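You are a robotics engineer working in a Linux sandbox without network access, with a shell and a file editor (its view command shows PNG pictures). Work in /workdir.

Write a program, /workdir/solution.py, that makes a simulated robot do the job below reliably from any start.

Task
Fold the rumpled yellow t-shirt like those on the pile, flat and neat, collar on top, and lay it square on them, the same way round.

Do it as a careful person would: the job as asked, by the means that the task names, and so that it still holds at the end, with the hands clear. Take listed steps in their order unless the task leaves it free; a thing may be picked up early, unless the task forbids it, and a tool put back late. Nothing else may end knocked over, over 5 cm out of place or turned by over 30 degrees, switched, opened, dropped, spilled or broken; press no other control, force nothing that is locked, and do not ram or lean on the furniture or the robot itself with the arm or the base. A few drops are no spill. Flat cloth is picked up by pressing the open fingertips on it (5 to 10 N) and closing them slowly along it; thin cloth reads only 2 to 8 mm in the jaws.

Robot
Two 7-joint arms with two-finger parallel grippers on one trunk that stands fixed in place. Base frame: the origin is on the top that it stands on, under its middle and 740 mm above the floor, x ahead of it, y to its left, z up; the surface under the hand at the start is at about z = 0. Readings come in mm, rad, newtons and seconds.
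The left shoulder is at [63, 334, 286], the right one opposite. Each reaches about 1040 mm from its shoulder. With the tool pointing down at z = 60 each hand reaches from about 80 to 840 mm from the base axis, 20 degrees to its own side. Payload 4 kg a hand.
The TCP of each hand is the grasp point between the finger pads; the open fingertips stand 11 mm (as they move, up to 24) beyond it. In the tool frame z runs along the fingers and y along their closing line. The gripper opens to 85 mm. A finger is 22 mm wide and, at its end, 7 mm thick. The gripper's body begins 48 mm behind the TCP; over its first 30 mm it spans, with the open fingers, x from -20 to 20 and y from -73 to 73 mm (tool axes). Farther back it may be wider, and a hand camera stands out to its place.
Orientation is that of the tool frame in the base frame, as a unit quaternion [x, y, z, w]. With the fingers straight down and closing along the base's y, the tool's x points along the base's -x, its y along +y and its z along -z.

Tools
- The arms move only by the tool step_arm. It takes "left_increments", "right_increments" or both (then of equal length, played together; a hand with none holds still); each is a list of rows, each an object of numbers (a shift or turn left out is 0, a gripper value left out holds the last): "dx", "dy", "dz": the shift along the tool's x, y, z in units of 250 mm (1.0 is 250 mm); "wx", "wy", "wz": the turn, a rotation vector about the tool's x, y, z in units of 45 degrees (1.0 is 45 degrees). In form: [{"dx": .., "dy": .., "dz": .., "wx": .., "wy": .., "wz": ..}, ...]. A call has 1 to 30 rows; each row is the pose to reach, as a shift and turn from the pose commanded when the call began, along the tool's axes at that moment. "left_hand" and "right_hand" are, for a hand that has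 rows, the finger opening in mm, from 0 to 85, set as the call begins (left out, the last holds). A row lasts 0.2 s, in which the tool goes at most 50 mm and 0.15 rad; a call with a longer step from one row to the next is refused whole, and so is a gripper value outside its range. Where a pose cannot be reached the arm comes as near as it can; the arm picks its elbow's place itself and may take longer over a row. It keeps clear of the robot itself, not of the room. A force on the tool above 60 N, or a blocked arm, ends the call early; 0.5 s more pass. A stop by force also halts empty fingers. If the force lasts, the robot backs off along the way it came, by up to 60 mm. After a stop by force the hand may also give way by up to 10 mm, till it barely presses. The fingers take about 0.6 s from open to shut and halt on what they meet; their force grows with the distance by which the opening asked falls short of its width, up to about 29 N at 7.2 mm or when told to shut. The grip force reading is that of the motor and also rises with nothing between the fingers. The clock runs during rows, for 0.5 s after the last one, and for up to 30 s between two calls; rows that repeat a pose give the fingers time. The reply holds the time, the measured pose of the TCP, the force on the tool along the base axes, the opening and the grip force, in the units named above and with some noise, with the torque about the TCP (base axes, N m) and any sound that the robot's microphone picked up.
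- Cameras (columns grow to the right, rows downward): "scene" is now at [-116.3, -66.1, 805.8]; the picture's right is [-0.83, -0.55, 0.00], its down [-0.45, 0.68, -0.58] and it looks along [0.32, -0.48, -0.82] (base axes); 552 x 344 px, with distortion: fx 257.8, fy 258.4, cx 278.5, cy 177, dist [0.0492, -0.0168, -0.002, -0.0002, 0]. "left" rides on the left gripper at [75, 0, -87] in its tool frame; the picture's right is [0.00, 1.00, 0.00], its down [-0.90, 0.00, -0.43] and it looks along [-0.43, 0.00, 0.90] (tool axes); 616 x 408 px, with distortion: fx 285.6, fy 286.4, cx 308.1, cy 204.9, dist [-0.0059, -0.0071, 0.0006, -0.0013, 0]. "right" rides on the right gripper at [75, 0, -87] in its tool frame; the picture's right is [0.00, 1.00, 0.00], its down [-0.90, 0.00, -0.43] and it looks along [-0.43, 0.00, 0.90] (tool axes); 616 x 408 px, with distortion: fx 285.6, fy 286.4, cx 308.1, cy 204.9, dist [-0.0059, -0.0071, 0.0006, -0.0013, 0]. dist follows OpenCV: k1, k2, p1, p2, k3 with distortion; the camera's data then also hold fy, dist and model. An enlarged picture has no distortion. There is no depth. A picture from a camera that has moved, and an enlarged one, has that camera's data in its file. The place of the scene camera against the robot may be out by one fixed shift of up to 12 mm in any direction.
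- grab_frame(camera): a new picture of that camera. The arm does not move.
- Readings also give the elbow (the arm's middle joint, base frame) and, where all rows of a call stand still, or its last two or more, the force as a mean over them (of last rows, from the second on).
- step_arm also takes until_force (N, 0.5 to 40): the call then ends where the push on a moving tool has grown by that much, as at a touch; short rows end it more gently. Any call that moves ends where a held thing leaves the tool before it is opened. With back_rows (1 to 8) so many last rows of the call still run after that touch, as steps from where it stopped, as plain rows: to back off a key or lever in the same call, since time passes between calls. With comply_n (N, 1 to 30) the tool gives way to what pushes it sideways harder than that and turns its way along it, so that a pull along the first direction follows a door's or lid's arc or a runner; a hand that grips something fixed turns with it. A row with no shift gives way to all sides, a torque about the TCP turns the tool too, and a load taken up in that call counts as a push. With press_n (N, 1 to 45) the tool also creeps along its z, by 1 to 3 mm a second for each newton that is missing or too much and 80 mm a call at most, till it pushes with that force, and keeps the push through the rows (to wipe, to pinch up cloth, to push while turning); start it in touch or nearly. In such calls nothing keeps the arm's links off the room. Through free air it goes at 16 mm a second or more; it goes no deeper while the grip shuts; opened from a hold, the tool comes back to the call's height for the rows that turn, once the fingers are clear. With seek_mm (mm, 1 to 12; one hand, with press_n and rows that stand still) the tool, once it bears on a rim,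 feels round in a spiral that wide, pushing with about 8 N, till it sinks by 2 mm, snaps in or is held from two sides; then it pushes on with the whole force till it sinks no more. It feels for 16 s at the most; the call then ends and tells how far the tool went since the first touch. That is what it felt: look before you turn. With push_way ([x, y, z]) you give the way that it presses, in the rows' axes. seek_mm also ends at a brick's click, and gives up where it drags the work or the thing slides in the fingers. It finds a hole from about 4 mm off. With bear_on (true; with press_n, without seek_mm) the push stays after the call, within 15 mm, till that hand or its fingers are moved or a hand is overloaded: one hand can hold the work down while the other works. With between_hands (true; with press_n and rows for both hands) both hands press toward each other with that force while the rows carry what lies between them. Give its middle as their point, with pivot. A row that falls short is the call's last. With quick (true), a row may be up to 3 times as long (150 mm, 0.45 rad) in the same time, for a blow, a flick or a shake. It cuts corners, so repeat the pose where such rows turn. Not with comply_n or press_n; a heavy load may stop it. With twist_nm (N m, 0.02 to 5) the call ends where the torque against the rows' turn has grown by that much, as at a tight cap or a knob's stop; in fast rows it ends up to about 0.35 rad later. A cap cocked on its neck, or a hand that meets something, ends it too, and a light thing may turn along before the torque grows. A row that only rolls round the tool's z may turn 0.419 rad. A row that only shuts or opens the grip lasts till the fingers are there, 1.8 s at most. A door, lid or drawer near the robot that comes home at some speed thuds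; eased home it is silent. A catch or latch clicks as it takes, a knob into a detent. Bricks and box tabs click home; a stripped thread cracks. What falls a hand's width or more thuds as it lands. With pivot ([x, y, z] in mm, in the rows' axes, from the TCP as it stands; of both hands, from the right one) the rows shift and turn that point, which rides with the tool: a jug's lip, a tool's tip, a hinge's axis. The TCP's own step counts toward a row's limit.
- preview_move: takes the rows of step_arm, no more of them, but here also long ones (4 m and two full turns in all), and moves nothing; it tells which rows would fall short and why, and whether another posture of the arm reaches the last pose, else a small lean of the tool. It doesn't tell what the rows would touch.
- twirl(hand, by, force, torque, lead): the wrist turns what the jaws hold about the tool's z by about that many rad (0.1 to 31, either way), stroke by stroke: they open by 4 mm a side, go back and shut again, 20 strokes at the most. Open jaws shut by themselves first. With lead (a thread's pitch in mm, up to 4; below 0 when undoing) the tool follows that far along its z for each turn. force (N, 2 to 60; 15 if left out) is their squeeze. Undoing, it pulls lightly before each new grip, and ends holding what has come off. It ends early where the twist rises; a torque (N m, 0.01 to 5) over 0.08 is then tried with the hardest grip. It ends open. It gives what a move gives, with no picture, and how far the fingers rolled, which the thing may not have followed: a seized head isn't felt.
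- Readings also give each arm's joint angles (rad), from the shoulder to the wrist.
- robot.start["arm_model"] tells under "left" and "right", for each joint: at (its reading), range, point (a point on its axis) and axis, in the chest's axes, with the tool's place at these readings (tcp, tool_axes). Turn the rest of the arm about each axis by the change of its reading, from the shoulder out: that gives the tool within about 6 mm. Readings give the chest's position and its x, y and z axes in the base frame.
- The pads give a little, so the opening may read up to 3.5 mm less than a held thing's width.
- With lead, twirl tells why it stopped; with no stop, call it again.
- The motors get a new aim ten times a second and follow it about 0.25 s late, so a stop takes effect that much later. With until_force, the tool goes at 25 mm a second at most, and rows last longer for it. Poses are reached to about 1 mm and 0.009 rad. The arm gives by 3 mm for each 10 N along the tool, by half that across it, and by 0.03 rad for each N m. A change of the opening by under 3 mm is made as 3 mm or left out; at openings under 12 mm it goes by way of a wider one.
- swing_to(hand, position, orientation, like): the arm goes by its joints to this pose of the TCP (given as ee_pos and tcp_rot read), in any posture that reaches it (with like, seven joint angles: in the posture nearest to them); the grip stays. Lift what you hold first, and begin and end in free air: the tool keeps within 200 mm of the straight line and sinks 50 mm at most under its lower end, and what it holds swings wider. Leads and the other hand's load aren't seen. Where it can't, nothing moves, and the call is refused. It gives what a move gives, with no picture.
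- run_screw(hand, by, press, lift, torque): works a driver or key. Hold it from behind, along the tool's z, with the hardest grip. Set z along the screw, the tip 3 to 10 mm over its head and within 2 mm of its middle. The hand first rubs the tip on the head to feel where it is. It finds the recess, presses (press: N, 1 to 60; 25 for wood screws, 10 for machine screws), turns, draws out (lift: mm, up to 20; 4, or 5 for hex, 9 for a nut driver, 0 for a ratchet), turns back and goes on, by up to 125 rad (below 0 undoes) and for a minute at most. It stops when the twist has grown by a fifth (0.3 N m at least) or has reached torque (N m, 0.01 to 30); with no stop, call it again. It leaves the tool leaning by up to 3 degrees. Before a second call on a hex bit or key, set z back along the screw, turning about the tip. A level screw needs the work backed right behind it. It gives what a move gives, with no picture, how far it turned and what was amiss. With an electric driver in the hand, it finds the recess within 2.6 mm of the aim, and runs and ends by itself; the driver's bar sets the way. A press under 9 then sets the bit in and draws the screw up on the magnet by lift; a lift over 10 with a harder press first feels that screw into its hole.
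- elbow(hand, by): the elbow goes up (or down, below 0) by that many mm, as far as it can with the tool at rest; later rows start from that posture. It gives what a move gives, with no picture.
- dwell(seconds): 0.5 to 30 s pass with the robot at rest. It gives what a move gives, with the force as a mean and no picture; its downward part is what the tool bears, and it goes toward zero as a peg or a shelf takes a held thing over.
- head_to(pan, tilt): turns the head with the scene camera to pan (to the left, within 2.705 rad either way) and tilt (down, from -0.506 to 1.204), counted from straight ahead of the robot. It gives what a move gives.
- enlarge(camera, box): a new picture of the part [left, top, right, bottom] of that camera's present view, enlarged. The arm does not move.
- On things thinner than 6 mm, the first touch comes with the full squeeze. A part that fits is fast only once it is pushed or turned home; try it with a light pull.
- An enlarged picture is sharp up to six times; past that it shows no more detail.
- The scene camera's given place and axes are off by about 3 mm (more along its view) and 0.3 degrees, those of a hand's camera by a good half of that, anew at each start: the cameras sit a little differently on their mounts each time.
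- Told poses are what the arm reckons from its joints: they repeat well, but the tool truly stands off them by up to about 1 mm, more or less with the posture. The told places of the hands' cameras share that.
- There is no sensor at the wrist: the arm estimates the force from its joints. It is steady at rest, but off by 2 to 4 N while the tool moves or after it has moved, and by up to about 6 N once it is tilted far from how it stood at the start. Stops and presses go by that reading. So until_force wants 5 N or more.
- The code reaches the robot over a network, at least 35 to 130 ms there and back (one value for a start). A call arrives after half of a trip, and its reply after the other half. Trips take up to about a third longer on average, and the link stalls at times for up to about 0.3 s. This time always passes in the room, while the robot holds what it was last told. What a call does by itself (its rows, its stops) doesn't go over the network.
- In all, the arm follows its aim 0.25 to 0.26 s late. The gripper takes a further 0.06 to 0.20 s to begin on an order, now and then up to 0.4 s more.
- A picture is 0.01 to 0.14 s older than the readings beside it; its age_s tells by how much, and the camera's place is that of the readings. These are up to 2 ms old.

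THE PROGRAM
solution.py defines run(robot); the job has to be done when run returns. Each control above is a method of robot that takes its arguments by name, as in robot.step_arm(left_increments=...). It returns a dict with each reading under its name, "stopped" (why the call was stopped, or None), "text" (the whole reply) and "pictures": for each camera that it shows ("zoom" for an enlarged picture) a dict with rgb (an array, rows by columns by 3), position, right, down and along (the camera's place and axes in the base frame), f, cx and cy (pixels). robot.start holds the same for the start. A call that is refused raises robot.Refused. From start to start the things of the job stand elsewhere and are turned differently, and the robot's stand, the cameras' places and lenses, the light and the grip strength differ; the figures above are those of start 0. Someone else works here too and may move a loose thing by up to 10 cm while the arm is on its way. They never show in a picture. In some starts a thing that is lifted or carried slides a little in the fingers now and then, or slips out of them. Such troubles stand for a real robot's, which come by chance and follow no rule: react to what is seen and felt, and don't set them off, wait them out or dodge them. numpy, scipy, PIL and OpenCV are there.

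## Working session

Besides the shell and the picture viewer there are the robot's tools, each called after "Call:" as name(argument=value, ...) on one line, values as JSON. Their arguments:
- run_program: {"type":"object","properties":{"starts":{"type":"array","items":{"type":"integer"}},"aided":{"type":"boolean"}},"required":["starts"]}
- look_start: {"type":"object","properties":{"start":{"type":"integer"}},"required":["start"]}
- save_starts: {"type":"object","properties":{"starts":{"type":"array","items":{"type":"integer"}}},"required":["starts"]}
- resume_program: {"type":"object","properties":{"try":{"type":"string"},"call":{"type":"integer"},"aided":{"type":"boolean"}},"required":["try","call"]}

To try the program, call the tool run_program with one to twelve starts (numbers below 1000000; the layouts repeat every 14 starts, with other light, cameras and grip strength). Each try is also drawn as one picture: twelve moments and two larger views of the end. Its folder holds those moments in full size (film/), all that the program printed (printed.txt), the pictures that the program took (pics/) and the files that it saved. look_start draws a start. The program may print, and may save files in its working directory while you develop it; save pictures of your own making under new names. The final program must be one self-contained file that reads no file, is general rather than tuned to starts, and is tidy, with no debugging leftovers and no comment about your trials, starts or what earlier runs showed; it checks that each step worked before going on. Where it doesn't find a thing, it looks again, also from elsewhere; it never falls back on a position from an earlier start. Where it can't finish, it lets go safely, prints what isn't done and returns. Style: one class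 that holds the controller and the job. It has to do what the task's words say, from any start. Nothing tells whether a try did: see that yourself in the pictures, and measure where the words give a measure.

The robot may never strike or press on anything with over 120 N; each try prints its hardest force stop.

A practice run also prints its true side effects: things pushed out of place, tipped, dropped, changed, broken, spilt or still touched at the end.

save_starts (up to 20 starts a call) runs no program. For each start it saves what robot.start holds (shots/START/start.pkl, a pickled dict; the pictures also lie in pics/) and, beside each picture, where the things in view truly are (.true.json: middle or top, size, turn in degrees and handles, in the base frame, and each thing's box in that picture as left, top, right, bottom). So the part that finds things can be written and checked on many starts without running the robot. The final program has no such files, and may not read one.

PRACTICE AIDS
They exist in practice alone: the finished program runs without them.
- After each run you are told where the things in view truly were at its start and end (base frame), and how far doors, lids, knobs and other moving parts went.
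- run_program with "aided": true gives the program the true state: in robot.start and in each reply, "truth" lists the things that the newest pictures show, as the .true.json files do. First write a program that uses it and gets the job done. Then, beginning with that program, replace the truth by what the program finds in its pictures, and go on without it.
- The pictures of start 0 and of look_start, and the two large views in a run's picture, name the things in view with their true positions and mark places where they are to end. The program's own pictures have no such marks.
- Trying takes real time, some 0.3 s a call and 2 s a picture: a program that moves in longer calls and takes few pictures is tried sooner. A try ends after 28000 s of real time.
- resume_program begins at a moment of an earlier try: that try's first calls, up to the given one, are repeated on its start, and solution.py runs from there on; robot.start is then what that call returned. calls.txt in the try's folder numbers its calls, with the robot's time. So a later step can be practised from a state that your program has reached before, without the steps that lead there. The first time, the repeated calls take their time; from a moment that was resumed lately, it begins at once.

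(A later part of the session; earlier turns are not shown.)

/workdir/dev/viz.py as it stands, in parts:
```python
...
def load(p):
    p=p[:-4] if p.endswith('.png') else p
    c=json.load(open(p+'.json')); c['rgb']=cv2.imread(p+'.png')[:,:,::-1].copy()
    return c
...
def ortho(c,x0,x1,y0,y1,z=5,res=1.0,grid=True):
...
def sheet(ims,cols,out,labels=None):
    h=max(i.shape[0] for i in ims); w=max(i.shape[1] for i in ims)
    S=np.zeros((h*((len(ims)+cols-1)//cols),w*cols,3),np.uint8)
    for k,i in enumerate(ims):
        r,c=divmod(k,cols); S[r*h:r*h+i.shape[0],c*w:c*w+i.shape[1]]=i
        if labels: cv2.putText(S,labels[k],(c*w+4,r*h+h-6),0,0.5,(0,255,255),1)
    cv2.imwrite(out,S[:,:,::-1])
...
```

```bash
cd /workdir; sed -n 830,1123p dev/core.py; cat dev/wrap.py; cat dev/job25.py dev/job29.py dev/mk2.sh
```

```text
                        return shirt, frame
                    if last == "hem" or (face_up and flaws.top < 30 and last != "shoulders"):
                        last = "shoulders"
                        placed = self.lay_face_down(*self.shoulder_grips(shirt, frame), False, face_up, flaws.top > 15)
                    else:
                        last = "hem"
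                        placed = self.lay_face_down(*self.hem_grips(frame, hem), True, face_up, norm(gap) < 300)
                    if placed is not None:
                        continue
                plan, placed = self.choose_pair(tips, None if last == "tip" else self.released), False
                if plan is None or last is None:
                    last = "tip"
                    self.draw_out(shirt)
                else:
                    last = "pair"
                    span, angles = self.lift(plan, 38, 6), np.pi / 2 + np.linspace(-1.2, 1.2, 9)
                    self.lay_down(span, 330 if span > 430 else 420, [(a, a + s * np.pi / 2) for a in angles for s in (1, -1)])
            except Trouble as trouble:
                print(f"{trouble}; trying again")
                self.let_go()
                last, placed = "tip" if last != "tip" else None, False
        raise Trouble("the shirt would not lie flat")

    def choose_pair(self, tips, held):
        """Plans the next lift of a shirt whose hem does not show: by its ends, or else by a fresh tip."""
        pairs = []
        for a, b in itertools.combinations(tips, 2):
            span = norm(a.point - b.point)
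            if held is None:
                merit = span / 4 if span > 300 else -np.inf
            else:
                across = unit(bearing(held[0] - held[1]) + np.pi / 2)
                old, fresh = sorted((a, b), key=lambda tip: abs((tip.point - held[0]) @ across))
                merit = abs((fresh.point - held[0]) @ across) / 4 - abs(span - 340) / 12 if span > 220 else -np.inf
                merit += 25 * (norm(held - old.point).min() < 60)
            if merit > -np.inf:
                pairs.append((merit - 80 * (a.fill + b.fill) + 8 * self.random.random(), a, b))
        plans = [(merit, self.plan_lift(*map(self.tip_grip, order))) for merit, a, b in sorted(pairs, key=lambda pair: -pair[0])[:4]
                 for order in ((a, b), (b, a))]
        plans = [(plan.cost / 4 - merit, plan) for merit, plan in plans if plan.cost < FEASIBLE]
        return min(plans, key=lambda option: option[0])[1] if plans else None

    # -------------------------------------------------------------------- folding

    def plan_either_way(self, tracks, tilt=0.0):
        """Plans a visit of two tracks, giving each to the hand that suits it."""
        return min((self.plan_visit(dict(zip(HANDS, order)), tilt) for order in (tracks, tracks[::-1])),
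                   key=lambda plan: plan.cost)

    @staticmethod
    def side_tracks(frame, side, grips, edges):
        """Arcs that carry the grips (u, v) over, so that the folded side's edge runs through edges (u)."""
        tracks = []
        for (u, v), edge in zip(grips, edges):
            crease = edge - side * 5
            arm = abs(u - crease)
            arc = [(arm, TOUCH_Z), (0.8 * arm, 26 + 0.45 * arm), (0.1 * arm, 26 + 0.8 * arm),
                   (-0.6 * arm, 34 + 0.45 * arm), (8 - arm, 35)]
            tracks.append([(*to_table(frame, (crease + side * out, v)), z, frame[2] + side * np.pi / 2) for out, z in arc])
        return tracks

    def half_tracks(self, frame, grips, top):
        """Tracks that carry the hem's corners (u, v) up the back, leaving the pile's length below top (v)."""
        crease = top - self.pile.size[1] - 20
        tracks = []
        for u, v in grips:
            arm = crease - v
            arc = [(v, TOUCH_Z), (crease - 10, TOUCH_Z + 0.9 * arm), (crease + arm - 25, 80), (crease + arm, 48)]
            tracks.append([(*to_table(frame, (u, along)), z, frame[2] + np.pi) for along, z in arc])
        return tracks

    def choose_work_place(self):
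        """Picks where the shirt is spread out: on bare table, with every fold in easy reach."""
        blurred = cv2.GaussianBlur(np.minimum(self.floor_cost, 60), (0, 0), 65)
        self.work_middle = self.cells.reshape(-1, 2)[np.argmin(blurred)]
        grips = [(s * u, v) for s in (1, -1) for u, v in ((142, 18), (175, 345))]
        hems = self.cells[::8, ::8][self.floor_cost[::8, ::8] < 5]
        places = []
        for angle in np.linspace(-1.5, 1.5, 13):
            pinches = hems[:, None] + to_table(np.array([0, 0, angle]), grips)
            costs = self.site_costs(hems, angle) + (8 * excess(55 - sample(self.room, pinches))
                                                    + excess(165 - norm(pinches))).sum(1)
            for _ in range(3):
                best = np.argmin(costs)
                places.append((costs[best], np.array([*hems[best], angle])))
                costs = costs + 1e4 * (norm(hems - hems[best]) < 35)
        least = np.inf
        frames = [frame for _, frame in sorted(places, key=lambda place: place[0])[:18]]
        for _ in range(5):
            before = least
            for frame in frames:
                cost = self.site_costs(frame[None, :2], frame[2])[0]
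                for step_cost in self.work_costs(frame):
                    cost += step_cost
                    if cost > least:
                        break
                else:
                    least, self.work = cost, frame
            if before - least < 8:
                return
            frames = self.work + np.r_[np.eye(3), -np.eye(3), [[1, 0, -1], [-1, 0, 1]]] * [14, 24, 0.06]

    def site_costs(self, hems, angle):
        """Costs of spreading the shirt out with its hem's middle at these places."""
        points = hems[:, None] + to_table(np.array([0, 0, angle]), self.pattern())
        return (25 * np.minimum(sample(self.floor_cost, points), 200).mean(1) + 4 * abs(angle)
                + 2.5 * (norm(points.mean(1) - self.work_middle) / 100) ** 2
                + 12 * abs(wrap(angle + np.pi - self.pile.frame[2])))

    def work_costs(self, frame):
        """Costs of the folds and of the last lay, for a shirt in this frame."""
        half = self.pile.size[0] / 2
        yield self.plan_visit({h: [(*p, frame[2] + s * np.pi / 2) for p in self.slope(
            to_table(frame, (s * 135, 14)), frame[2] + np.pi, LENGTH)[::-1]] for h, s in SIDE.items()}).cost
        yield self.plan_either_way(self.half_tracks(frame, [(half - 16, 14), (16 - half, 14)], LENGTH), 0.1).cost
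        for s in (1, -1):
            yield self.plan_side(frame, s, (s * 142, 18), [(s * 222, 318), (s * 175, 345)], [s * half] * 2).cost

    def plan_side(self, frame, side, hem, sleeves, edges):
        """Plans a side fold; the sleeve is gripped as far out as the reach allows."""
        best = None
        for sleeve in sleeves:
            loss = 0.6 * abs(sleeve[0] - sleeves[0][0])
            if best is None or loss < best.cost:
                plan = self.plan_either_way(self.side_tracks(frame, side, [hem, sleeve], edges))
                plan.cost += loss
                best = plan if best is None or plan.cost < best.cost else best
        return best

    @staticmethod
    def extreme(local, way):
        """The point of an outline that lies farthest that way."""
        reach = local @ way / norm(np.asarray(way, float))
        return local[reach > reach.max() - 2].mean(0)

    @staticmethod
    def edge(local, side, low, high):
        """Where the outline runs on one side (u), between two values of v."""
        band = local[(local[:, 1] > low) & (local[:, 1] < high) & (side * local[:, 0] > 0), 0]
        if not len(band):
            raise Trouble("the shirt has lost its shape")
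        return np.median(band)

    def fold(self, plan, opening, what):
        if plan.cost > 2 * FEASIBLE:
            raise Trouble(f"{what} is out of reach")
        self.pinch(plan, opening)
        self.carry_out(plan, 3, -4, 32)
        self.release(plan)

    def fold_sides(self, shirt, frame):
        """Folds both sides, with their sleeves, onto the back; returns the strip and its frame."""
        half = self.pile.size[0] / 2
        for side in (1, -1):
            local = to_frame(frame, shirt.outline)
            hem = self.extreme(local[local[:, 1] < 100], (side, -1)) + [-side * 15, 17]
            tip = self.extreme(local[local[:, 1] > 200], (side, 0.3)) - [side * 17, 5]
            sleeves = [tip] + [local[np.argmin(abs(local[:, 0] - side * u) - 0.3 * local[:, 1])] - (0, 18)
                               for u in np.arange(side * tip[0] - 25, 160, -22)]
            edges = [side * half] * 2
            if side < 0:
                edges = [(self.edge(local, 1, *band) - 3 * half) / 2 for band in ((30, 100), (280, 360))]
            self.fold(self.plan_side(frame, side, hem, sleeves, edges), 26, "the side")
            pattern = self.pattern(half, half if side < 0 else 1000)
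            self.shirt_at = to_table(frame, pattern).mean(0)
            shirt = self.find_shirt(8)
            frame = self.fit(shirt, pattern[abs(pattern[:, 0]) <= HALF_BODY], frame)[0]
            if (side * to_frame(frame, shirt.outline)[:, 0]).max() > half + 30:
                raise Trouble("a side fold did not hold")
        return shirt, frame

    def fold_in_half(self, strip, frame):
        """Folds the hem up over the back; returns the packet, still face down, and its frame."""
        local = to_frame(frame, strip.outline)
        hem = np.median(local[(local[:, 1] < 60) & (abs(local[:, 0]) < 80), 1])
        grips = [(self.edge(local, side, hem + 15, hem + 70) - side * 17, hem + 14) for side in (1, -1)]
        self.fold(self.plan_either_way(self.half_tracks(frame, grips, local[:, 1].max()), 0.1), 38, "the hem")
        self.shirt_at = to_table(frame, (0, LENGTH - self.pile.size[1] / 2))
        return self.check_packet(frame[2])

    def check_packet(self, toward):
        packet = self.find_shirt(16, 400)
        frame, size = self.packet_frame(packet, toward)
        if abs(size - self.pile.size).max() > 40 or packet.squareness < 0.8:
            raise Trouble("the folded shirt is not neat")
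        return packet, frame

    # ------------------------------------------------------------------- stacking

    tow_grip = SimpleNamespace(v=0, line=np.pi / 2, inset=17, opening=44, height=82, lead=0.0)

    def tow(self, frame, rim, line):
        """Track on which a packet, pulled by a point (u, v) of its rim, trails onto the pile.

        line is the rim's outward direction there, from the collar's. Returns the track and a
        cost for its bends and for what it crosses.
        """
        trail, way = 195, self.tow_grip
        outward = np.array([np.sin(line), np.cos(line)])
        pull = np.arctan2(*(rim - way.inset * outward)) + np.sign(rim[0]) * way.lead
        first = frame[2] + pull
        last = first + wrap(self.pile.frame[2] + pull - first)
        start = to_table(frame, rim - way.inset * outward) - trail * unit(first)
        end = to_table(self.pile.frame, rim - (way.inset + way.opening / 2 + 3) * outward) - trail * unit(last)
        t, span = np.linspace(0, 1, 13)[:, None], norm(end - start)
        weights = np.hstack([2 * t ** 3 - 3 * t ** 2 + 1, t ** 3 - 2 * t ** 2 + t, 3 * t ** 2 - 2 * t ** 3, t ** 3 - t ** 2])
        slopes = np.hstack([6 * t ** 2 - 6 * t, 3 * t ** 2 - 4 * t + 1, 6 * t - 6 * t ** 2, 3 * t ** 2 - 2 * t])
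        anchors = np.array([start, span * unit(first), end, span * unit(last)])
        heading = first + np.unwrap(wrap(bearing(slopes @ anchors) - first))
        grip = weights @ anchors + trail * unit(heading)
        steering = abs(wrap(bearing(np.diff(grip, axis=0)) - (heading[1:] + heading[:-1]) / 2))
        left = norm(grip - grip[-1])
        z = np.minimum(45 + 0.4 * norm(grip - grip[0]), self.pile.top + np.minimum(42 + 0.7 * left, way.height))
        z = np.minimum(z, np.maximum(50, self.pile.top + way.height - 0.5 * (left - 330)))
        z[0] = TOUCH_Z
        crossed = np.maximum(60 - sample(self.room, grip - 100 * unit(heading)), 0).mean() * span / 450
        return (np.c_[grip, z, heading + line - pull],
                150 * (steering ** 2).mean() + 30 * steering.max() ** 2 + crossed / 4 + span / 100)

    def turn_over(self, packet, frame):
        """Hangs the packet from its folded end and lays it down face up, lined up with the pile."""
        local, (width, length) = to_frame(frame, packet.outline), self.pile.size
        starts = []
        for side in (1, -1):
            u = self.edge(local, side, local[:, 1].min() + 20, local[:, 1].min() + 70) - side * 16
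            starts.append((*to_table(frame, (u, local[abs(local[:, 0] - u) < 10, 1].min() + 17)), TOUCH_Z, frame[2] + np.pi))
        starts = dict(zip(HANDS, starts))
        grasp, span = np.add(*starts.values())[:2] / 2, norm(np.subtract(*starts.values())[:2])
        angle = np.pi / 2 + wrap(bearing(np.subtract(*starts.values())) - np.pi / 2)
        way = self.tow_grip
        outline = np.array(list(itertools.product((-1, 0, 1), repeat=2))) * self.pile.size / 2
        places = []
        for turn in np.linspace(-0.25, np.pi + 0.25, 19) - angle:
            collar = angle + np.pi / 2 + turn
            if abs(wrap(collar - self.pile.frame[2])) < 1.0:
                for middle in self.cells[::15, ::15][self.floor_cost[::15, ::15] < 1]:
                    place = np.array([*middle, collar])
                    floor = sample(self.floor_cost, to_table(place, outline)).mean()
                    if floor < 8:
                        places.append((floor + min(self.tow(place, np.array([s * width / 2, way.v]), s * way.line)[1] for s in (1, -1)), place, turn))
        best, tried = None, []
        for cost, place, turn in sorted(places, key=lambda option: option[0]):
            if len(tried) < 24 and all(norm((place - other) * [1, 1, 200]) > 55 for other in tried):
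                tried.append(place)
                end, back = to_table(place, (0, 42 - length / 2)), unit(place[2])
                stations = [(*(grasp + out * unit(angle - np.pi / 2)), z, angle, span) for out, z in ((15, 80), (125, 290))]
                stations += [(*(end + out * back), z, angle + turn, span)
                             for out, z in ((265, 300), (235, 245), (190, 215), (15, 55), (0, 42))]
                plan = self.plan_visit(self.pair_tracks(starts, stations), 0.12)
                if best is None or cost + plan.cost / 3 < best[0]:
                    best = cost + plan.cost / 3, plan, place
        if best is None:
            raise Trouble("there is no room to turn the shirt over")
        self.fold(best[1], 44, "the folded end")
        self.shirt_at = best[2][:2]
        packet, frame = self.check_packet(best[2][2])
        if packet.emblem is None:
            raise Trouble("the folded shirt does not lie face up")
        return packet, frame

    def plan_tow(self, packet, frame):
        local, way, options = to_frame(frame, packet.outline), self.tow_grip, []
        for side, h in itertools.product((1, -1), HANDS):
            rim = (self.extreme(local, (side, -1)) if way.v < -100
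                   else np.array([self.edge(local, side, way.v - 15, way.v + 15), way.v]))
            track, cost = self.tow(frame, rim, side * way.line)
            plan = self.plan_visit({h: track}, 0.1, tall=self.pile.top + 15)
            options.append((cost + plan.cost / 3, plan))
        return min(options, key=lambda option: option[0])[1]

    def stack(self, packet, frame):
        """Tows the packet onto the pile."""
        self.fold(self.plan_tow(packet, frame), self.tow_grip.opening, "the folded shirt")
        self.shirt_at = self.pile.frame[:2]

    def do_job(self):
        self.withdraw()
        self.survey()
        self.choose_work_place()
        for attempt in range(3):
            try:
                strip = self.fold_sides(*self.spread_out())
                packet = self.turn_over(*self.fold_in_half(*strip))
                self.locate_pile(self.pile.frame[:2])
                self.stack(*packet)
                self.look_at(self.pile.frame[:2], 400, 130)
                return
            except Trouble as trouble:
                print(trouble)
                self.let_go()


def run(robot):
    ShirtFolder(robot).do_job()


# ---------------------------------------------------------------- development only
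import time as _time, traceback as _tb, pickle as _pk
np.set_printoptions(precision=2, suppress=True, linewidth=220)
_LOG = open("log.txt", "w")
_T0 = _time.time()
def log(*a):
    _LOG.write(" ".join(str(x) for x in a) + "\n"); _LOG.flush()


class Spy:
    def __init__(self, robot):
        self._r, self.start, self.Refused, self.n, self.t, self.pics = robot, robot.start, robot.Refused, 0, 0, 0
    def __getattr__(self, name):
        def call(**k):
            self.n += 1
            try:
                r = getattr(self._r, name)(**k)
            except self.Refused as e:
                log("  REFUSED", name, str(e)[:400]); raise
            if "left_ee_pos" in r:
                self.t = r["time"]
                hs = [h for h in HANDS if h + "_increments" in k or k.get("hand") == h]
                opt = {a: b for a, b in k.items() if not a.endswith("_increments") and a not in ("position", "orientation", "like")}
                log(f"  #{self.n} [{r['time']:.1f}] {name[:4]}", len(k.get(hs[0] + "_increments", [])) if hs else "", opt,
                    *(f"|{h[0]} {np.round(r[h+'_ee_pos']).astype(int).tolist()} F={r[h+'_ft_force']} w={r[h+'_width']} g={r[h+'_gripper_force']} j={np.round(r[h+'_joint angles'],1).tolist()}" for h in hs),
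                    ("STOPPED " + str(r["stopped"])) if r["stopped"] else "")
                note = [l for l in r["text"].split("\n") if not l.startswith(("left_", "right_", "time", "chest", "head", "left joints", "right joints", "stops so far"))]
                if note: log("    NOTE", str(note)[:500])
            elif r.get("pictures"):
                log(f"  #{self.n} picture", k)
                t = r.get("truth")
                if t:
                    t = t["things"] if isinstance(t, dict) else t
                    for o in t:
                        if o["name"] == "yellow t-shirt" and o.get("own_corners"):
                            log("    TRUTH", np.array(o["own_corners"], int).tolist(), np.array(o["neck"], int).tolist(), o.get("lies_open"), o.get("top_z"))
                        elif o["name"].startswith("folded") and o.get("centre"):
                            log("    TRUTH pile", o["centre"], o["yaw"])
            return r
        return call


def _brief(x):
    if isinstance(x, SimpleNamespace):
        return "{" + " ".join(f"{k}={_brief(v)}" for k, v in vars(x).items() if k in ("cost", "point", "fill", "area", "middle", "squareness", "ink", "box", "sides", "top", "hem", "sleeves")) + "}"
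    if isinstance(x, (tuple, list)):
        return "(" + ", ".join(_brief(v) for v in x[:9]) + ")"
    if isinstance(x, np.ndarray):
        return str(x) if x.size < 13 else f"arr(max {abs(x).max():.0f})"
    if isinstance(x, dict):
        return "dict"
    return f"{x:.2f}" if isinstance(x, (float, np.floating)) else str(x)


def _traced(name):
    plain = getattr(ShirtFolder, name)
    static = isinstance(ShirtFolder.__dict__[name], staticmethod)
    def method(self, *a, **k):
        if name not in QUIET: log(f"[{self.robot.t:.0f}s {_time.time() - _T0:.0f}r] > {name}", _brief(a))
        try:
            out = plain(*a, **k) if static else plain(self, *a, **k)
        except Trouble as e:
            log("  TROUBLE in", name, e); raise
        if out is not None: log(f"   < {name}", _brief(out))
        if name == "find_shirt": self.shot(out)
        if name in ("survey", "choose_work_place", "locate_pile"):
            log("   state", self.pile, self.work, self.work_middle)
        if name == "choose_work_place":
            _pk.dump({k: getattr(self, k) for k in ("pile", "work", "work_middle")}, open("state.pkl", "wb"))
            cv2.imwrite("room.png", np.clip(self.room + 128, 0, 255).astype(np.uint8))
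        if name in ("pinch", "finish_lay"): log("   poses", {h: p[a[0].marks[3 if name == "pinch" else -4]] for h, p in a[0].poses.items()})
        return out
    return method


class Dev(ShirtFolder):
    shots = 0
    def shot(self, thing):
        self.shots += 1
        v = thing.view.astype(np.uint8).copy()
        px = lambda p: tuple(int(round(a)) for a in (np.asarray(p)[:2] - ORIGIN) / CELL)
        for p in thing.outline[::3]: v[px(p)[::-1]] = (255, 255, 255)
        for t in ShirtFolder.tips(thing): cv2.line(v, px(t.point), px(t.point + 25 * unit(t.line)), (255, 0, 0), 1)
        for h in HANDS:
            cv2.circle(v, px(self.shoulder[h]), 23, (0, 255, 255), 1)
        cv2.circle(v, px((0, 0)), 25, (0, 255, 255), 1)
        cx, cy = px(thing.middle)
        v = cv2.getRectSubPix(v, (340, 340), (cx, cy)).transpose(1, 0, 2)[::-1, ::-1, ::-1].copy()
        cv2.putText(v, f"{self.shots} t={self.robot.t:.0f} #{self.robot.n} {np.round(thing.middle).astype(int)}", (3, 13), 0, 0.42, (255, 255, 255))
        cv2.imwrite(f"shot{self.shots:02d}.png", v)


QUIET = ("tips", "find_hem", "flaws", "fit", "plan_lift")
for _name in ("survey locate_pile choose_work_place find_shirt tips find_hem flaws draw_out lay_face_down choose_pair pinch lift lay_down finish_lay "
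              "let_go spread_out fold_sides fold_in_half check_packet turn_over stack fold inspect correct").split():
    if _name in ShirtFolder.__dict__:
        setattr(Dev, _name, _traced(_name))


def restore(f, run):
    vars(f).update(_pk.load(open(f"/workdir/runs/{run}/state.pkl", "rb")))
    f.room = cv2.imread(f"/workdir/runs/{run}/room.png", 0).astype(np.float32) - 128
    bases = np.min([norm(f.cells - f.shoulder[h][:2]) for h in HANDS], 0)
    farther = np.max([norm(f.cells - f.shoulder[h][:2]) for h in HANDS], 0)
    f.floor_cost = (excess(25 - f.room) + 0.4 * excess(190 - bases) + 3 * excess(80 - norm(f.cells))
                    + 0.1 * excess(farther - 760) + excess(40 - f.cells[..., 0])).astype(np.float32)


def peek(f, hand):
    """Head picture of a hand."""
    p = f.pose[hand][:3] - [0, 0, 100]
    f.robot.head_to(pan=float(bearing(p)), tilt=float(np.arctan2(806 - p[2], norm(p[:2]))))
    f.robot.enlarge(camera="scene", box=[166, 87, 386, 257])


def run(robot):
    try:
        job(Dev(Spy(robot)))
    except BaseException:
        log(_tb.format_exc()); print(_tb.format_exc().splitlines()[-1])
    log("END", _time.time() - _T0)


def job(f):
    global LIFTS
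    LIFTS = 9
    rnd = np.random.default_rng(int(np.asarray(f.robot.start["pictures"]["scene"]["rgb"]).sum()))
    def hem_grips(frame, hem):
        v = "ABCD"[rnd.integers(4)]
        gap = hem[0].point - hem[1].point
        ang = bearing(gap) - np.pi / 2
        grips = []
        for s, tip in zip((1, -1), hem):
            fr = np.array([*tip.point, ang])
            if v == "A": grips.append((*(tip.point - 19 * unit(tip.line)), TOUCH_Z, tip.line))
            if v == "B": grips.append((*(tip.point - 11 * unit(tip.line)), TOUCH_Z, tip.line))
            if v == "C": grips.append((*to_table(fr, (-s * 13, 8)), TOUCH_Z, ang + s * np.pi / 2))
            if v == "D": grips.append((*to_table(fr, (-s * 10, 9)), TOUCH_Z, ang + np.pi))
        f._drag = int(rnd.choice([0, 0, 70]))
        log("   VARIANT", v, "drag", f._drag, "span", round(norm(gap)))
        return grips, dict(A=38, B=32, C=34, D=32)[v], dict(A=18, B=16, C=22, D=5)[v]
    f.hem_grips = hem_grips
    f.drag = lambda: f._drag
    plain = f.flat_enough
    def flat_enough(flaws, lift):
        ok = plain(flaws, lift) or (lift >= 7 and flaws.top < 25 and flaws.sides < 25)
        log("   FLAT", lift, ok)
        return ok
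    f.flat_enough = flat_enough
    f.withdraw(); f.survey(); f.choose_work_place()
    try:
        strip = f.fold_sides(*f.spread_out())
        packet = f.turn_over(*f.fold_in_half(*strip))
        f.locate_pile(f.pile.frame[:2])
        f.stack(*packet)
        f.look_at(f.pile.frame[:2], 400, 130)
        f.look_at(f.pile.frame[:2], 300, 330)
        print("done")
    except Trouble as t:
        print("TROUBLE", t)
def job(f):
    restore(f, "025_start7")
    f.shirt_at = np.array([490., 145])
    f.pile.size = np.array([185., 223])
    f.tow_grip.v = -50
    plan = f.plan_tow(*f.turn_over(*f.check_packet(0.49)))
    f.pinch(plan, f.tow_grip.opening)
    last = 3
    for k in (7, 10, 12, 15):
        f.carry_out(plan, last, k, 32); peek(f, "left"); last = k
    f.release(plan)
    f.look_at(f.pile.frame[:2], 400, 130)
    f.look_at(f.pile.frame[:2], 400, 400)
#!/bin/bash
# usage: mk2.sh <<< 'def job(f): ...'
cd /workdir; python3 - <<'P' > solution.py
s=open('dev/core.py').read()
print(s[:s.index("\n\ndef run(robot)")]+open('dev/wrap.py').read())
P
cat >> solution.py; python3 -m py_compile solution.py
```

View /workdir/start0/pics/000_scene.png

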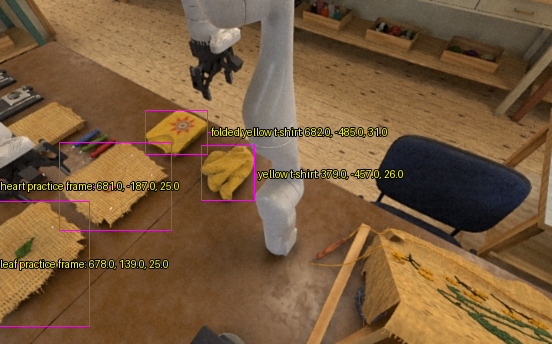

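```bash
cd /workdir; ls runs | tail -22; ls runs/029*; ls runs/029*/pics; cut -c1-230 runs/029*/log.txt | tail -60; cat dev/endv.py; nproc; free -g | head -2; python3 -c "import mujoco" ; which gcc g++ cc clang; python3 -c "import numba"
```

```text
024_start11
024_start2
024_start3
024_start4
024_start7
024_start9
025_start0
025_start1
025_start11
025_start13
025_start2
025_start3
025_start4
025_start5
025_start6
025_start7
025_start8
025_start9
026_start7
027_start11
028_start7
029_start7
calls.txt
film
film.png
log.txt
pics
printed.txt
shot01.png
shot02.png
solution.py
001_zoom_a.json
001_zoom_a.png
276_left.json
276_left.png
295_left.json
295_left.png
305_zoom.json
305_zoom.png
308_zoom.json
308_zoom.png
311_zoom.json
311_zoom.png
314_zoom.json
314_zoom.png
322_left.json
322_left.png
327_left.json
327_left.png
  #19 [631.5] swin 0 {'hand': 'right'} |r [217, -437, 540] F=[2.5, 0.9, -0.3] w=26.4 g=0.1 j=[-0.6, -0.4, 0.0, 1.5, -0.0, 1.8, 0.0] 
  #20 [637.0] swin 0 {'hand': 'left'} |l [233, 252, 540] F=[1.2, -1.7, -0.7] w=26.4 g=0.1 j=[0.4, -0.5, 0.0, 1.5, -0.0, 1.8, 0.0] 
  #21 [638.1] step 2 {'quick': True, 'left_hand': 85.0} |l [279, 232, 400] F=[0.0, -0.6, 1.0] w=85.3 g=0.1 j=[0.4, -0.4, -0.0, 1.9, -0.0, 1.3, 0.0] 
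  #22 [638.9] step 1 {} |l [279, 232, 400] F=[0.1, -0.6, 1.2] w=85.3 g=0.2 j=[0.4, -0.4, -0.0, 1.9, -0.0, 1.3, 0.0] 
  #23 picture {'camera': 'left'}
    TRUTH [[279, 161, 8], [308, 248, 8], [321, 250, 14], [331, 109, 13]] [246, 208, 2] 0.24 45.0
  #24 [640.0] step 2 {'quick': True} |l [233, 252, 540] F=[1.8, -1.2, 0.7] w=85.3 g=0.0 j=[0.4, -0.4, 0.0, 1.5, -0.0, 1.8, 0.0] 
   < find_shirt {area=35504.00 box=((352.90, 198.59), (230.51, 180.28), 3.43) middle=[352.42 204.75] squareness=0.85 ink=4592.00}
   < check_packet ({area=35504.00 box=((352.90, 198.59), (230.51, 180.28), 3.43) middle=[352.42 204.75] squareness=0.85 ink=4592.00}, [352.9  198.59  -3.08])
   < turn_over ({area=35504.00 box=((352.90, 198.59), (230.51, 180.28), 3.43) middle=[352.42 204.75] squareness=0.85 ink=4592.00}, [352.9  198.59  -3.08])
[640s 373r] > pinch ({cost=35.85}, 44)
  #25 [642.1] swin 0 {'hand': 'left'} |l [247, 297, 540] F=[0.2, -1.5, 0.8] w=85.3 g=0.0 j=[0.3, -0.4, -0.0, 1.4, 0.1, 1.8, -0.3] 
  #26 [644.3] step 5 {'quick': True, 'left_hand': 44.0} |l [399, 270, 108] F=[0.0, -0.1, 0.0] w=44.4 g=0.0 j=[0.1, 0.4, 0.0, 2.1, -0.2, 0.6, 0.0] 
  #27 [645.5] step 3 {} |l [399, 270, 29] F=[1.6, 0.0, 6.0] w=44.7 g=0.5 j=[0.1, 0.6, -0.0, 2.2, -0.3, 0.3, 0.1] 
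  #28 [646.7] step 3 {'press_n': 7} |l [399, 270, 29] F=[1.1, 0.2, 6.8] w=44.7 g=1.2 j=[0.1, 0.6, -0.0, 2.2, -0.3, 0.3, 0.1] 
  #29 [652.4] step 2 {'press_n': 7, 'left_hand': 0.0} |l [400, 269, 32] F=[0.2, -2.5, 7.3] w=7.2 g=8.6 j=[0.1, 0.6, -0.0, 2.2, -0.3, 0.3, 0.1] 
  #30 [653.6] step 3 {} |l [399, 270, 35] F=[0.1, -1.2, 1.2] w=6.7 g=8.0 j=[0.1, 0.6, -0.0, 2.2, -0.3, 0.4, 0.1] 
   poses {'left': array([398.73, 269.73,  28.  ,   3.2 ,   0.01,  -0.1 ])}
  #31 [655.6] step 7 {} |l [485, 429, 101] F=[-0.1, 0.0, -0.5] w=6.7 g=7.0 j=[-0.1, 0.6, 0.2, 1.8, -0.1, 0.7, 0.2] 
  #32 [657.1] head  {'pan': 0.7220652383814348, 'tilt': 0.891986304156953} 
  #33 picture {'camera': 'scene', 'box': [166, 87, 386, 257]}
    TRUTH [[380, 325, 7], [406, 412, 20], [413, 425, 24], [441, 279, 14]] [356, 382, 2] 0.21 103.0
    TRUTH pile [635.0, 681.0, 31.0] 91.0
    TRUTH pile [624.0, 689.0, 10.0] 89.0
  #34 [658.8] step 5 {} |l [553, 546, 117] F=[-0.7, 0.2, -1.8] w=6.7 g=7.1 j=[-0.3, 0.7, 0.2, 1.4, -0.1, 1.0, 0.4] 
  #35 [659.9] head  {'pan': 0.7767130528158072, 'tilt': 0.7916242420910821} 
  #36 picture {'camera': 'scene', 'box': [166, 87, 386, 257]}
    TRUTH [[455, 440, 7], [483, 525, 27], [490, 545, 27], [520, 400, 13]] [441, 495, 2] 0.19 118.0
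    TRUTH pile [635.0, 681.0, 31.0] 91.0
    TRUTH pile [624.0, 689.0, 10.0] 89.0
  #37 [661.2] step 3 {} |l [602, 622, 118] F=[-0.1, -0.2, -0.9] w=6.7 g=7.0 j=[-0.4, 0.9, 0.1, 1.1, -0.1, 1.2, 0.5] 
  #38 [662.3] head  {'pan': 0.7998392934917256, 'tilt': 0.7378871866654455} 
  #39 picture {'camera': 'scene', 'box': [166, 87, 386, 257]}
    TRUTH [[501, 497, 7], [527, 581, 30], [531, 592, 31], [570, 462, 13]] [493, 566, 2] 0.2 116.0
    TRUTH pile [635.0, 681.0, 31.0] 91.0
    TRUTH pile [624.0, 689.0, 10.0] 89.0
  #40 [664.1] step 5 {} |l [682, 731, 79] F=[-0.7, -1.0, -0.1] w=6.7 g=6.8 j=[-0.6, 1.2, 0.1, 0.6, -0.2, 1.3, 0.6] 
  #41 [665.2] head  {'pan': 0.8187661803453695, 'tilt': 0.6909543409530379} 
  #42 picture {'camera': 'scene', 'box': [166, 87, 386, 257]}
    TRUTH [[584, 536, 18], [579, 634, 51], [593, 688, 46], [668, 527, 8]] [541, 657, 43] 0.26 90.0
    TRUTH pile [638.0, 688.0, 31.0] 90.0
    TRUTH pile [625.0, 690.0, 10.0] 89.0
  #43 [666.4] step 2 {'left_hand': 26.0} |l [682, 731, 79] F=[-0.3, -0.6, 0.2] w=25.5 g=0.1 j=[-0.6, 1.2, 0.1, 0.6, -0.2, 1.3, 0.6] 
  #44 [667.6] step 3 {} |l [681, 731, 158] F=[0.3, 1.0, -1.0] w=25.5 g=0.0 j=[-0.5, 1.0, 0.2, 0.7, -0.1, 1.2, 0.6] 
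  #45 [670.1] step 7 {'quick': True} |l [217, 431, 538] F=[0.6, -1.7, 0.0] w=25.5 g=0.0 j=[-0.4, -0.5, 0.1, 1.5, 0.1, 1.8, 0.4] 
  #46 [672.1] swin 0 {'hand': 'left'} |l [221, 430, 540] F=[0.5, -1.3, 0.1] w=25.5 g=0.1 j=[-0.5, -0.4, 0.0, 1.5, 0.0, 1.8, -0.0] 
  #47 [673.5] step 4 {'quick': True, 'left_hand': 85.0} |l [524, 617, 401] F=[0.0, -1.6, 1.8] w=85.3 g=0.0 j=[-0.5, 0.2, 0.1, 1.4, -0.0, 1.1, 0.0] 
  #48 [674.3] step 1 {} |l [525, 617, 400] F=[-0.2, -1.9, -0.5] w=85.3 g=0.0 j=[-0.5, 0.2, 0.1, 1.4, -0.0, 1.1, 0.0] 
  #49 picture {'camera': 'left'}
    TRUTH [[585, 535, 18], [578, 633, 52], [592, 688, 46], [668, 527, 8]] [540, 657, 43] 0.27 86.0
    TRUTH pile [638.0, 688.0, 31.0] 90.0
    TRUTH pile [625.0, 690.0, 10.0] 89.0
  #50 [675.8] step 4 {'quick': True} |l [221, 430, 540] F=[-0.1, -1.4, -0.8] w=85.3 g=0.0 j=[-0.5, -0.5, 0.0, 1.5, 0.0, 1.8, -0.0] 
  #51 [676.6] swin 0 {'hand': 'left'} |l [222, 430, 540] F=[-0.4, -1.1, -0.8] w=85.3 g=0.1 j=[-0.5, -0.4, 0.0, 1.5, 0.0, 1.8, -0.0] 
  #52 [678.4] step 2 {'quick': True, 'left_hand': 85.0} |l [295, 475, 400] F=[-2.2, -2.8, -0.1] w=85.3 g=0.0 j=[-0.5, -0.7, 0.0, 2.3, 0.0, 0.7, -0.0] 
  #53 [679.1] step 1 {} |l [295, 475, 400] F=[-2.1, -2.6, 0.1] w=85.3 g=0.1 j=[-0.5, -0.7, 0.0, 2.3, 0.0, 0.7, -0.0] 
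  #54 picture {'camera': 'left'}
    TRUTH [[585, 535, 18], [578, 633, 52], [592, 688, 46], [668, 527, 8]] [540, 657, 43] 0.27 86.0
  #55 [681.2] step 2 {'quick': True} |l [221, 430, 540] F=[-0.6, -1.2, -0.8] w=85.3 g=0.0 j=[-0.5, -0.5, 0.0, 1.5, 0.0, 1.8, -0.0] 
END 719.9110202789307
import sys; sys.path.insert(0,'/workdir/dev')
from viz import *
import pickle
ims=[];nm=[]
for run in sys.argv[2:]:
    s=int(run.split('start')[1])%14
    c={4:(582,-485),11:(782,-585),7:(635,681)}.get(s,(685,681) if s in (2,3,5,13) else (682,-485))
    fs=[x for x in sorted(glob.glob(f'/workdir/runs/{run}/pics/*.png')) if '000_' not in x]
    for x in fs:
        if 'zoom' in x: ims.append(cv2.resize(load(x)['rgb'],(400,310))); nm.append(run)
    for x in fs[-2:]:
        im=ortho(load(x),c[0]-200,c[0]+200,c[1]-200,c[1]+200,z=58,res=1.0,grid=False)
        w,h=(94,114) if c[1]>0 else (114,94)
        cv2.rectangle(im,(200-w,200-h),(200+w,200+h),(0,255,255),1)
        ims.append(im); nm.append(run)
sheet(ims,int(sys.argv[1]),'/workdir/v/s.png',nm)
2
               total        used        free      shared  buff/cache   available
Mem:               3           0           3           0           0           3which: no gcc in (/usr/local/sbin:/usr/local/bin:/usr/sbin:/usr/bin:/sbin:/bin)
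which: no g++ in (/usr/local/sbin:/usr/local/bin:/usr/sbin:/usr/bin:/sbin:/bin)
which: no cc in (/usr/local/sbin:/usr/local/bin:/usr/sbin:/usr/bin:/sbin:/bin)
which: no clang in (/usr/local/sbin:/usr/local/bin:/usr/sbin:/usr/bin:/sbin:/bin)
Traceback (most recent call last):
  File "<string>", line 1, in <module>
    import numba
ModuleNotFoundError: No module named 'numba'
```

```bash
cd /workdir; rm -f v/s.png; cat dev/viz.py | head -50; python3 - <<'P'
import sys; sys.path.insert(0,'dev')
from viz import *
ims=[];nm=[]
for n in ('305','308','311','314'):
    ims.append(cv2.resize(load(f'runs/029_start7/pics/{n}_zoom.png')['rgb'],(560,432))); nm.append(n)
for n,c in (('276',(490,145)),('295',(353,199))):
    ims.append(ortho(load(f'runs/029_start7/pics/{n}_left.png'),c[0]-150,c[0]+150,c[1]-190,c[1]+190,z=16,res=0.7,grid=False)); nm.append(n)
sheet(ims,3,'v/s.png',nm)
P
```

```text
import json, sys, glob, os, numpy as np, cv2
def load(p):
    p=p[:-4] if p.endswith('.png') else p
    c=json.load(open(p+'.json')); c['rgb']=cv2.imread(p+'.png')[:,:,::-1].copy()
    return c
def project(c,P):
    R=np.array([c['right'],c['down'],c['along']],float)
    q=(np.asarray(P,float)-np.array(c['position']))@R.T
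    z=np.maximum(q[...,2],1e-3)
    x,y=q[...,0]/z,q[...,1]/z
    k1,k2,p1,p2,k3=c.get('dist',[0]*5)
    r2=np.minimum(x*x+y*y,2.5); g=1+k1*r2+k2*r2*r2+k3*r2**3
    xd=x*g+2*p1*x*y+p2*(r2+2*x*x); yd=y*g+p1*(r2+2*y*y)+2*p2*x*y
    return np.stack([c['f']*xd+c['cx'],c.get('fy',c['f'])*yd+c['cy']],-1)
def ortho(c,x0,x1,y0,y1,z=5,res=1.0,grid=True):
    xs=np.arange(x1,x0,-res); ys=np.arange(y1,y0,-res)
    X,Y=np.meshgrid(xs,ys,indexing='ij')
    uv=project(c,np.stack([X,Y,np.full_like(X,z)],-1)).astype(np.float32)
    im=cv2.remap(c['rgb'],uv[...,0],uv[...,1],cv2.INTER_CUBIC)
    if grid:
        for x in range(int(np.ceil(x0/100))*100,int(x1),100):
            r=int((x1-x)/res); im[r:r+1,::4]=255; cv2.putText(im,str(x),(2,r-2),0,0.4,(255,255,255))
        for y in range(int(np.ceil(y0/100))*100,int(y1),100):
            r=int((y1-y)/res); im[::4,r:r+1]=255; cv2.putText(im,str(y),(r+2,10),0,0.4,(255,255,255))
    return im
def sheet(ims,cols,out,labels=None):
    h=max(i.shape[0] for i in ims); w=max(i.shape[1] for i in ims)
    S=np.zeros((h*((len(ims)+cols-1)//cols),w*cols,3),np.uint8)
    for k,i in enumerate(ims):
        r,c=divmod(k,cols); S[r*h:r*h+i.shape[0],c*w:c*w+i.shape[1]]=i
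        if labels: cv2.putText(S,labels[k],(c*w+4,r*h+h-6),0,0.5,(0,255,255),1)
    cv2.imwrite(out,S[:,:,::-1])
if __name__=='__main__':
    fs=sorted(f for d in sys.argv[3:] for f in glob.glob(d))
    sc=float(sys.argv[2])
    sheet([cv2.resize(cv2.imread(f)[:,:,::-1],None,fx=sc,fy=sc,interpolation=cv2.INTER_AREA) for f in fs],int(sys.argv[1]),'/workdir/v/s.png',[f.replace('runs/','').replace('pics/','')[:-4] for f in fs])
```

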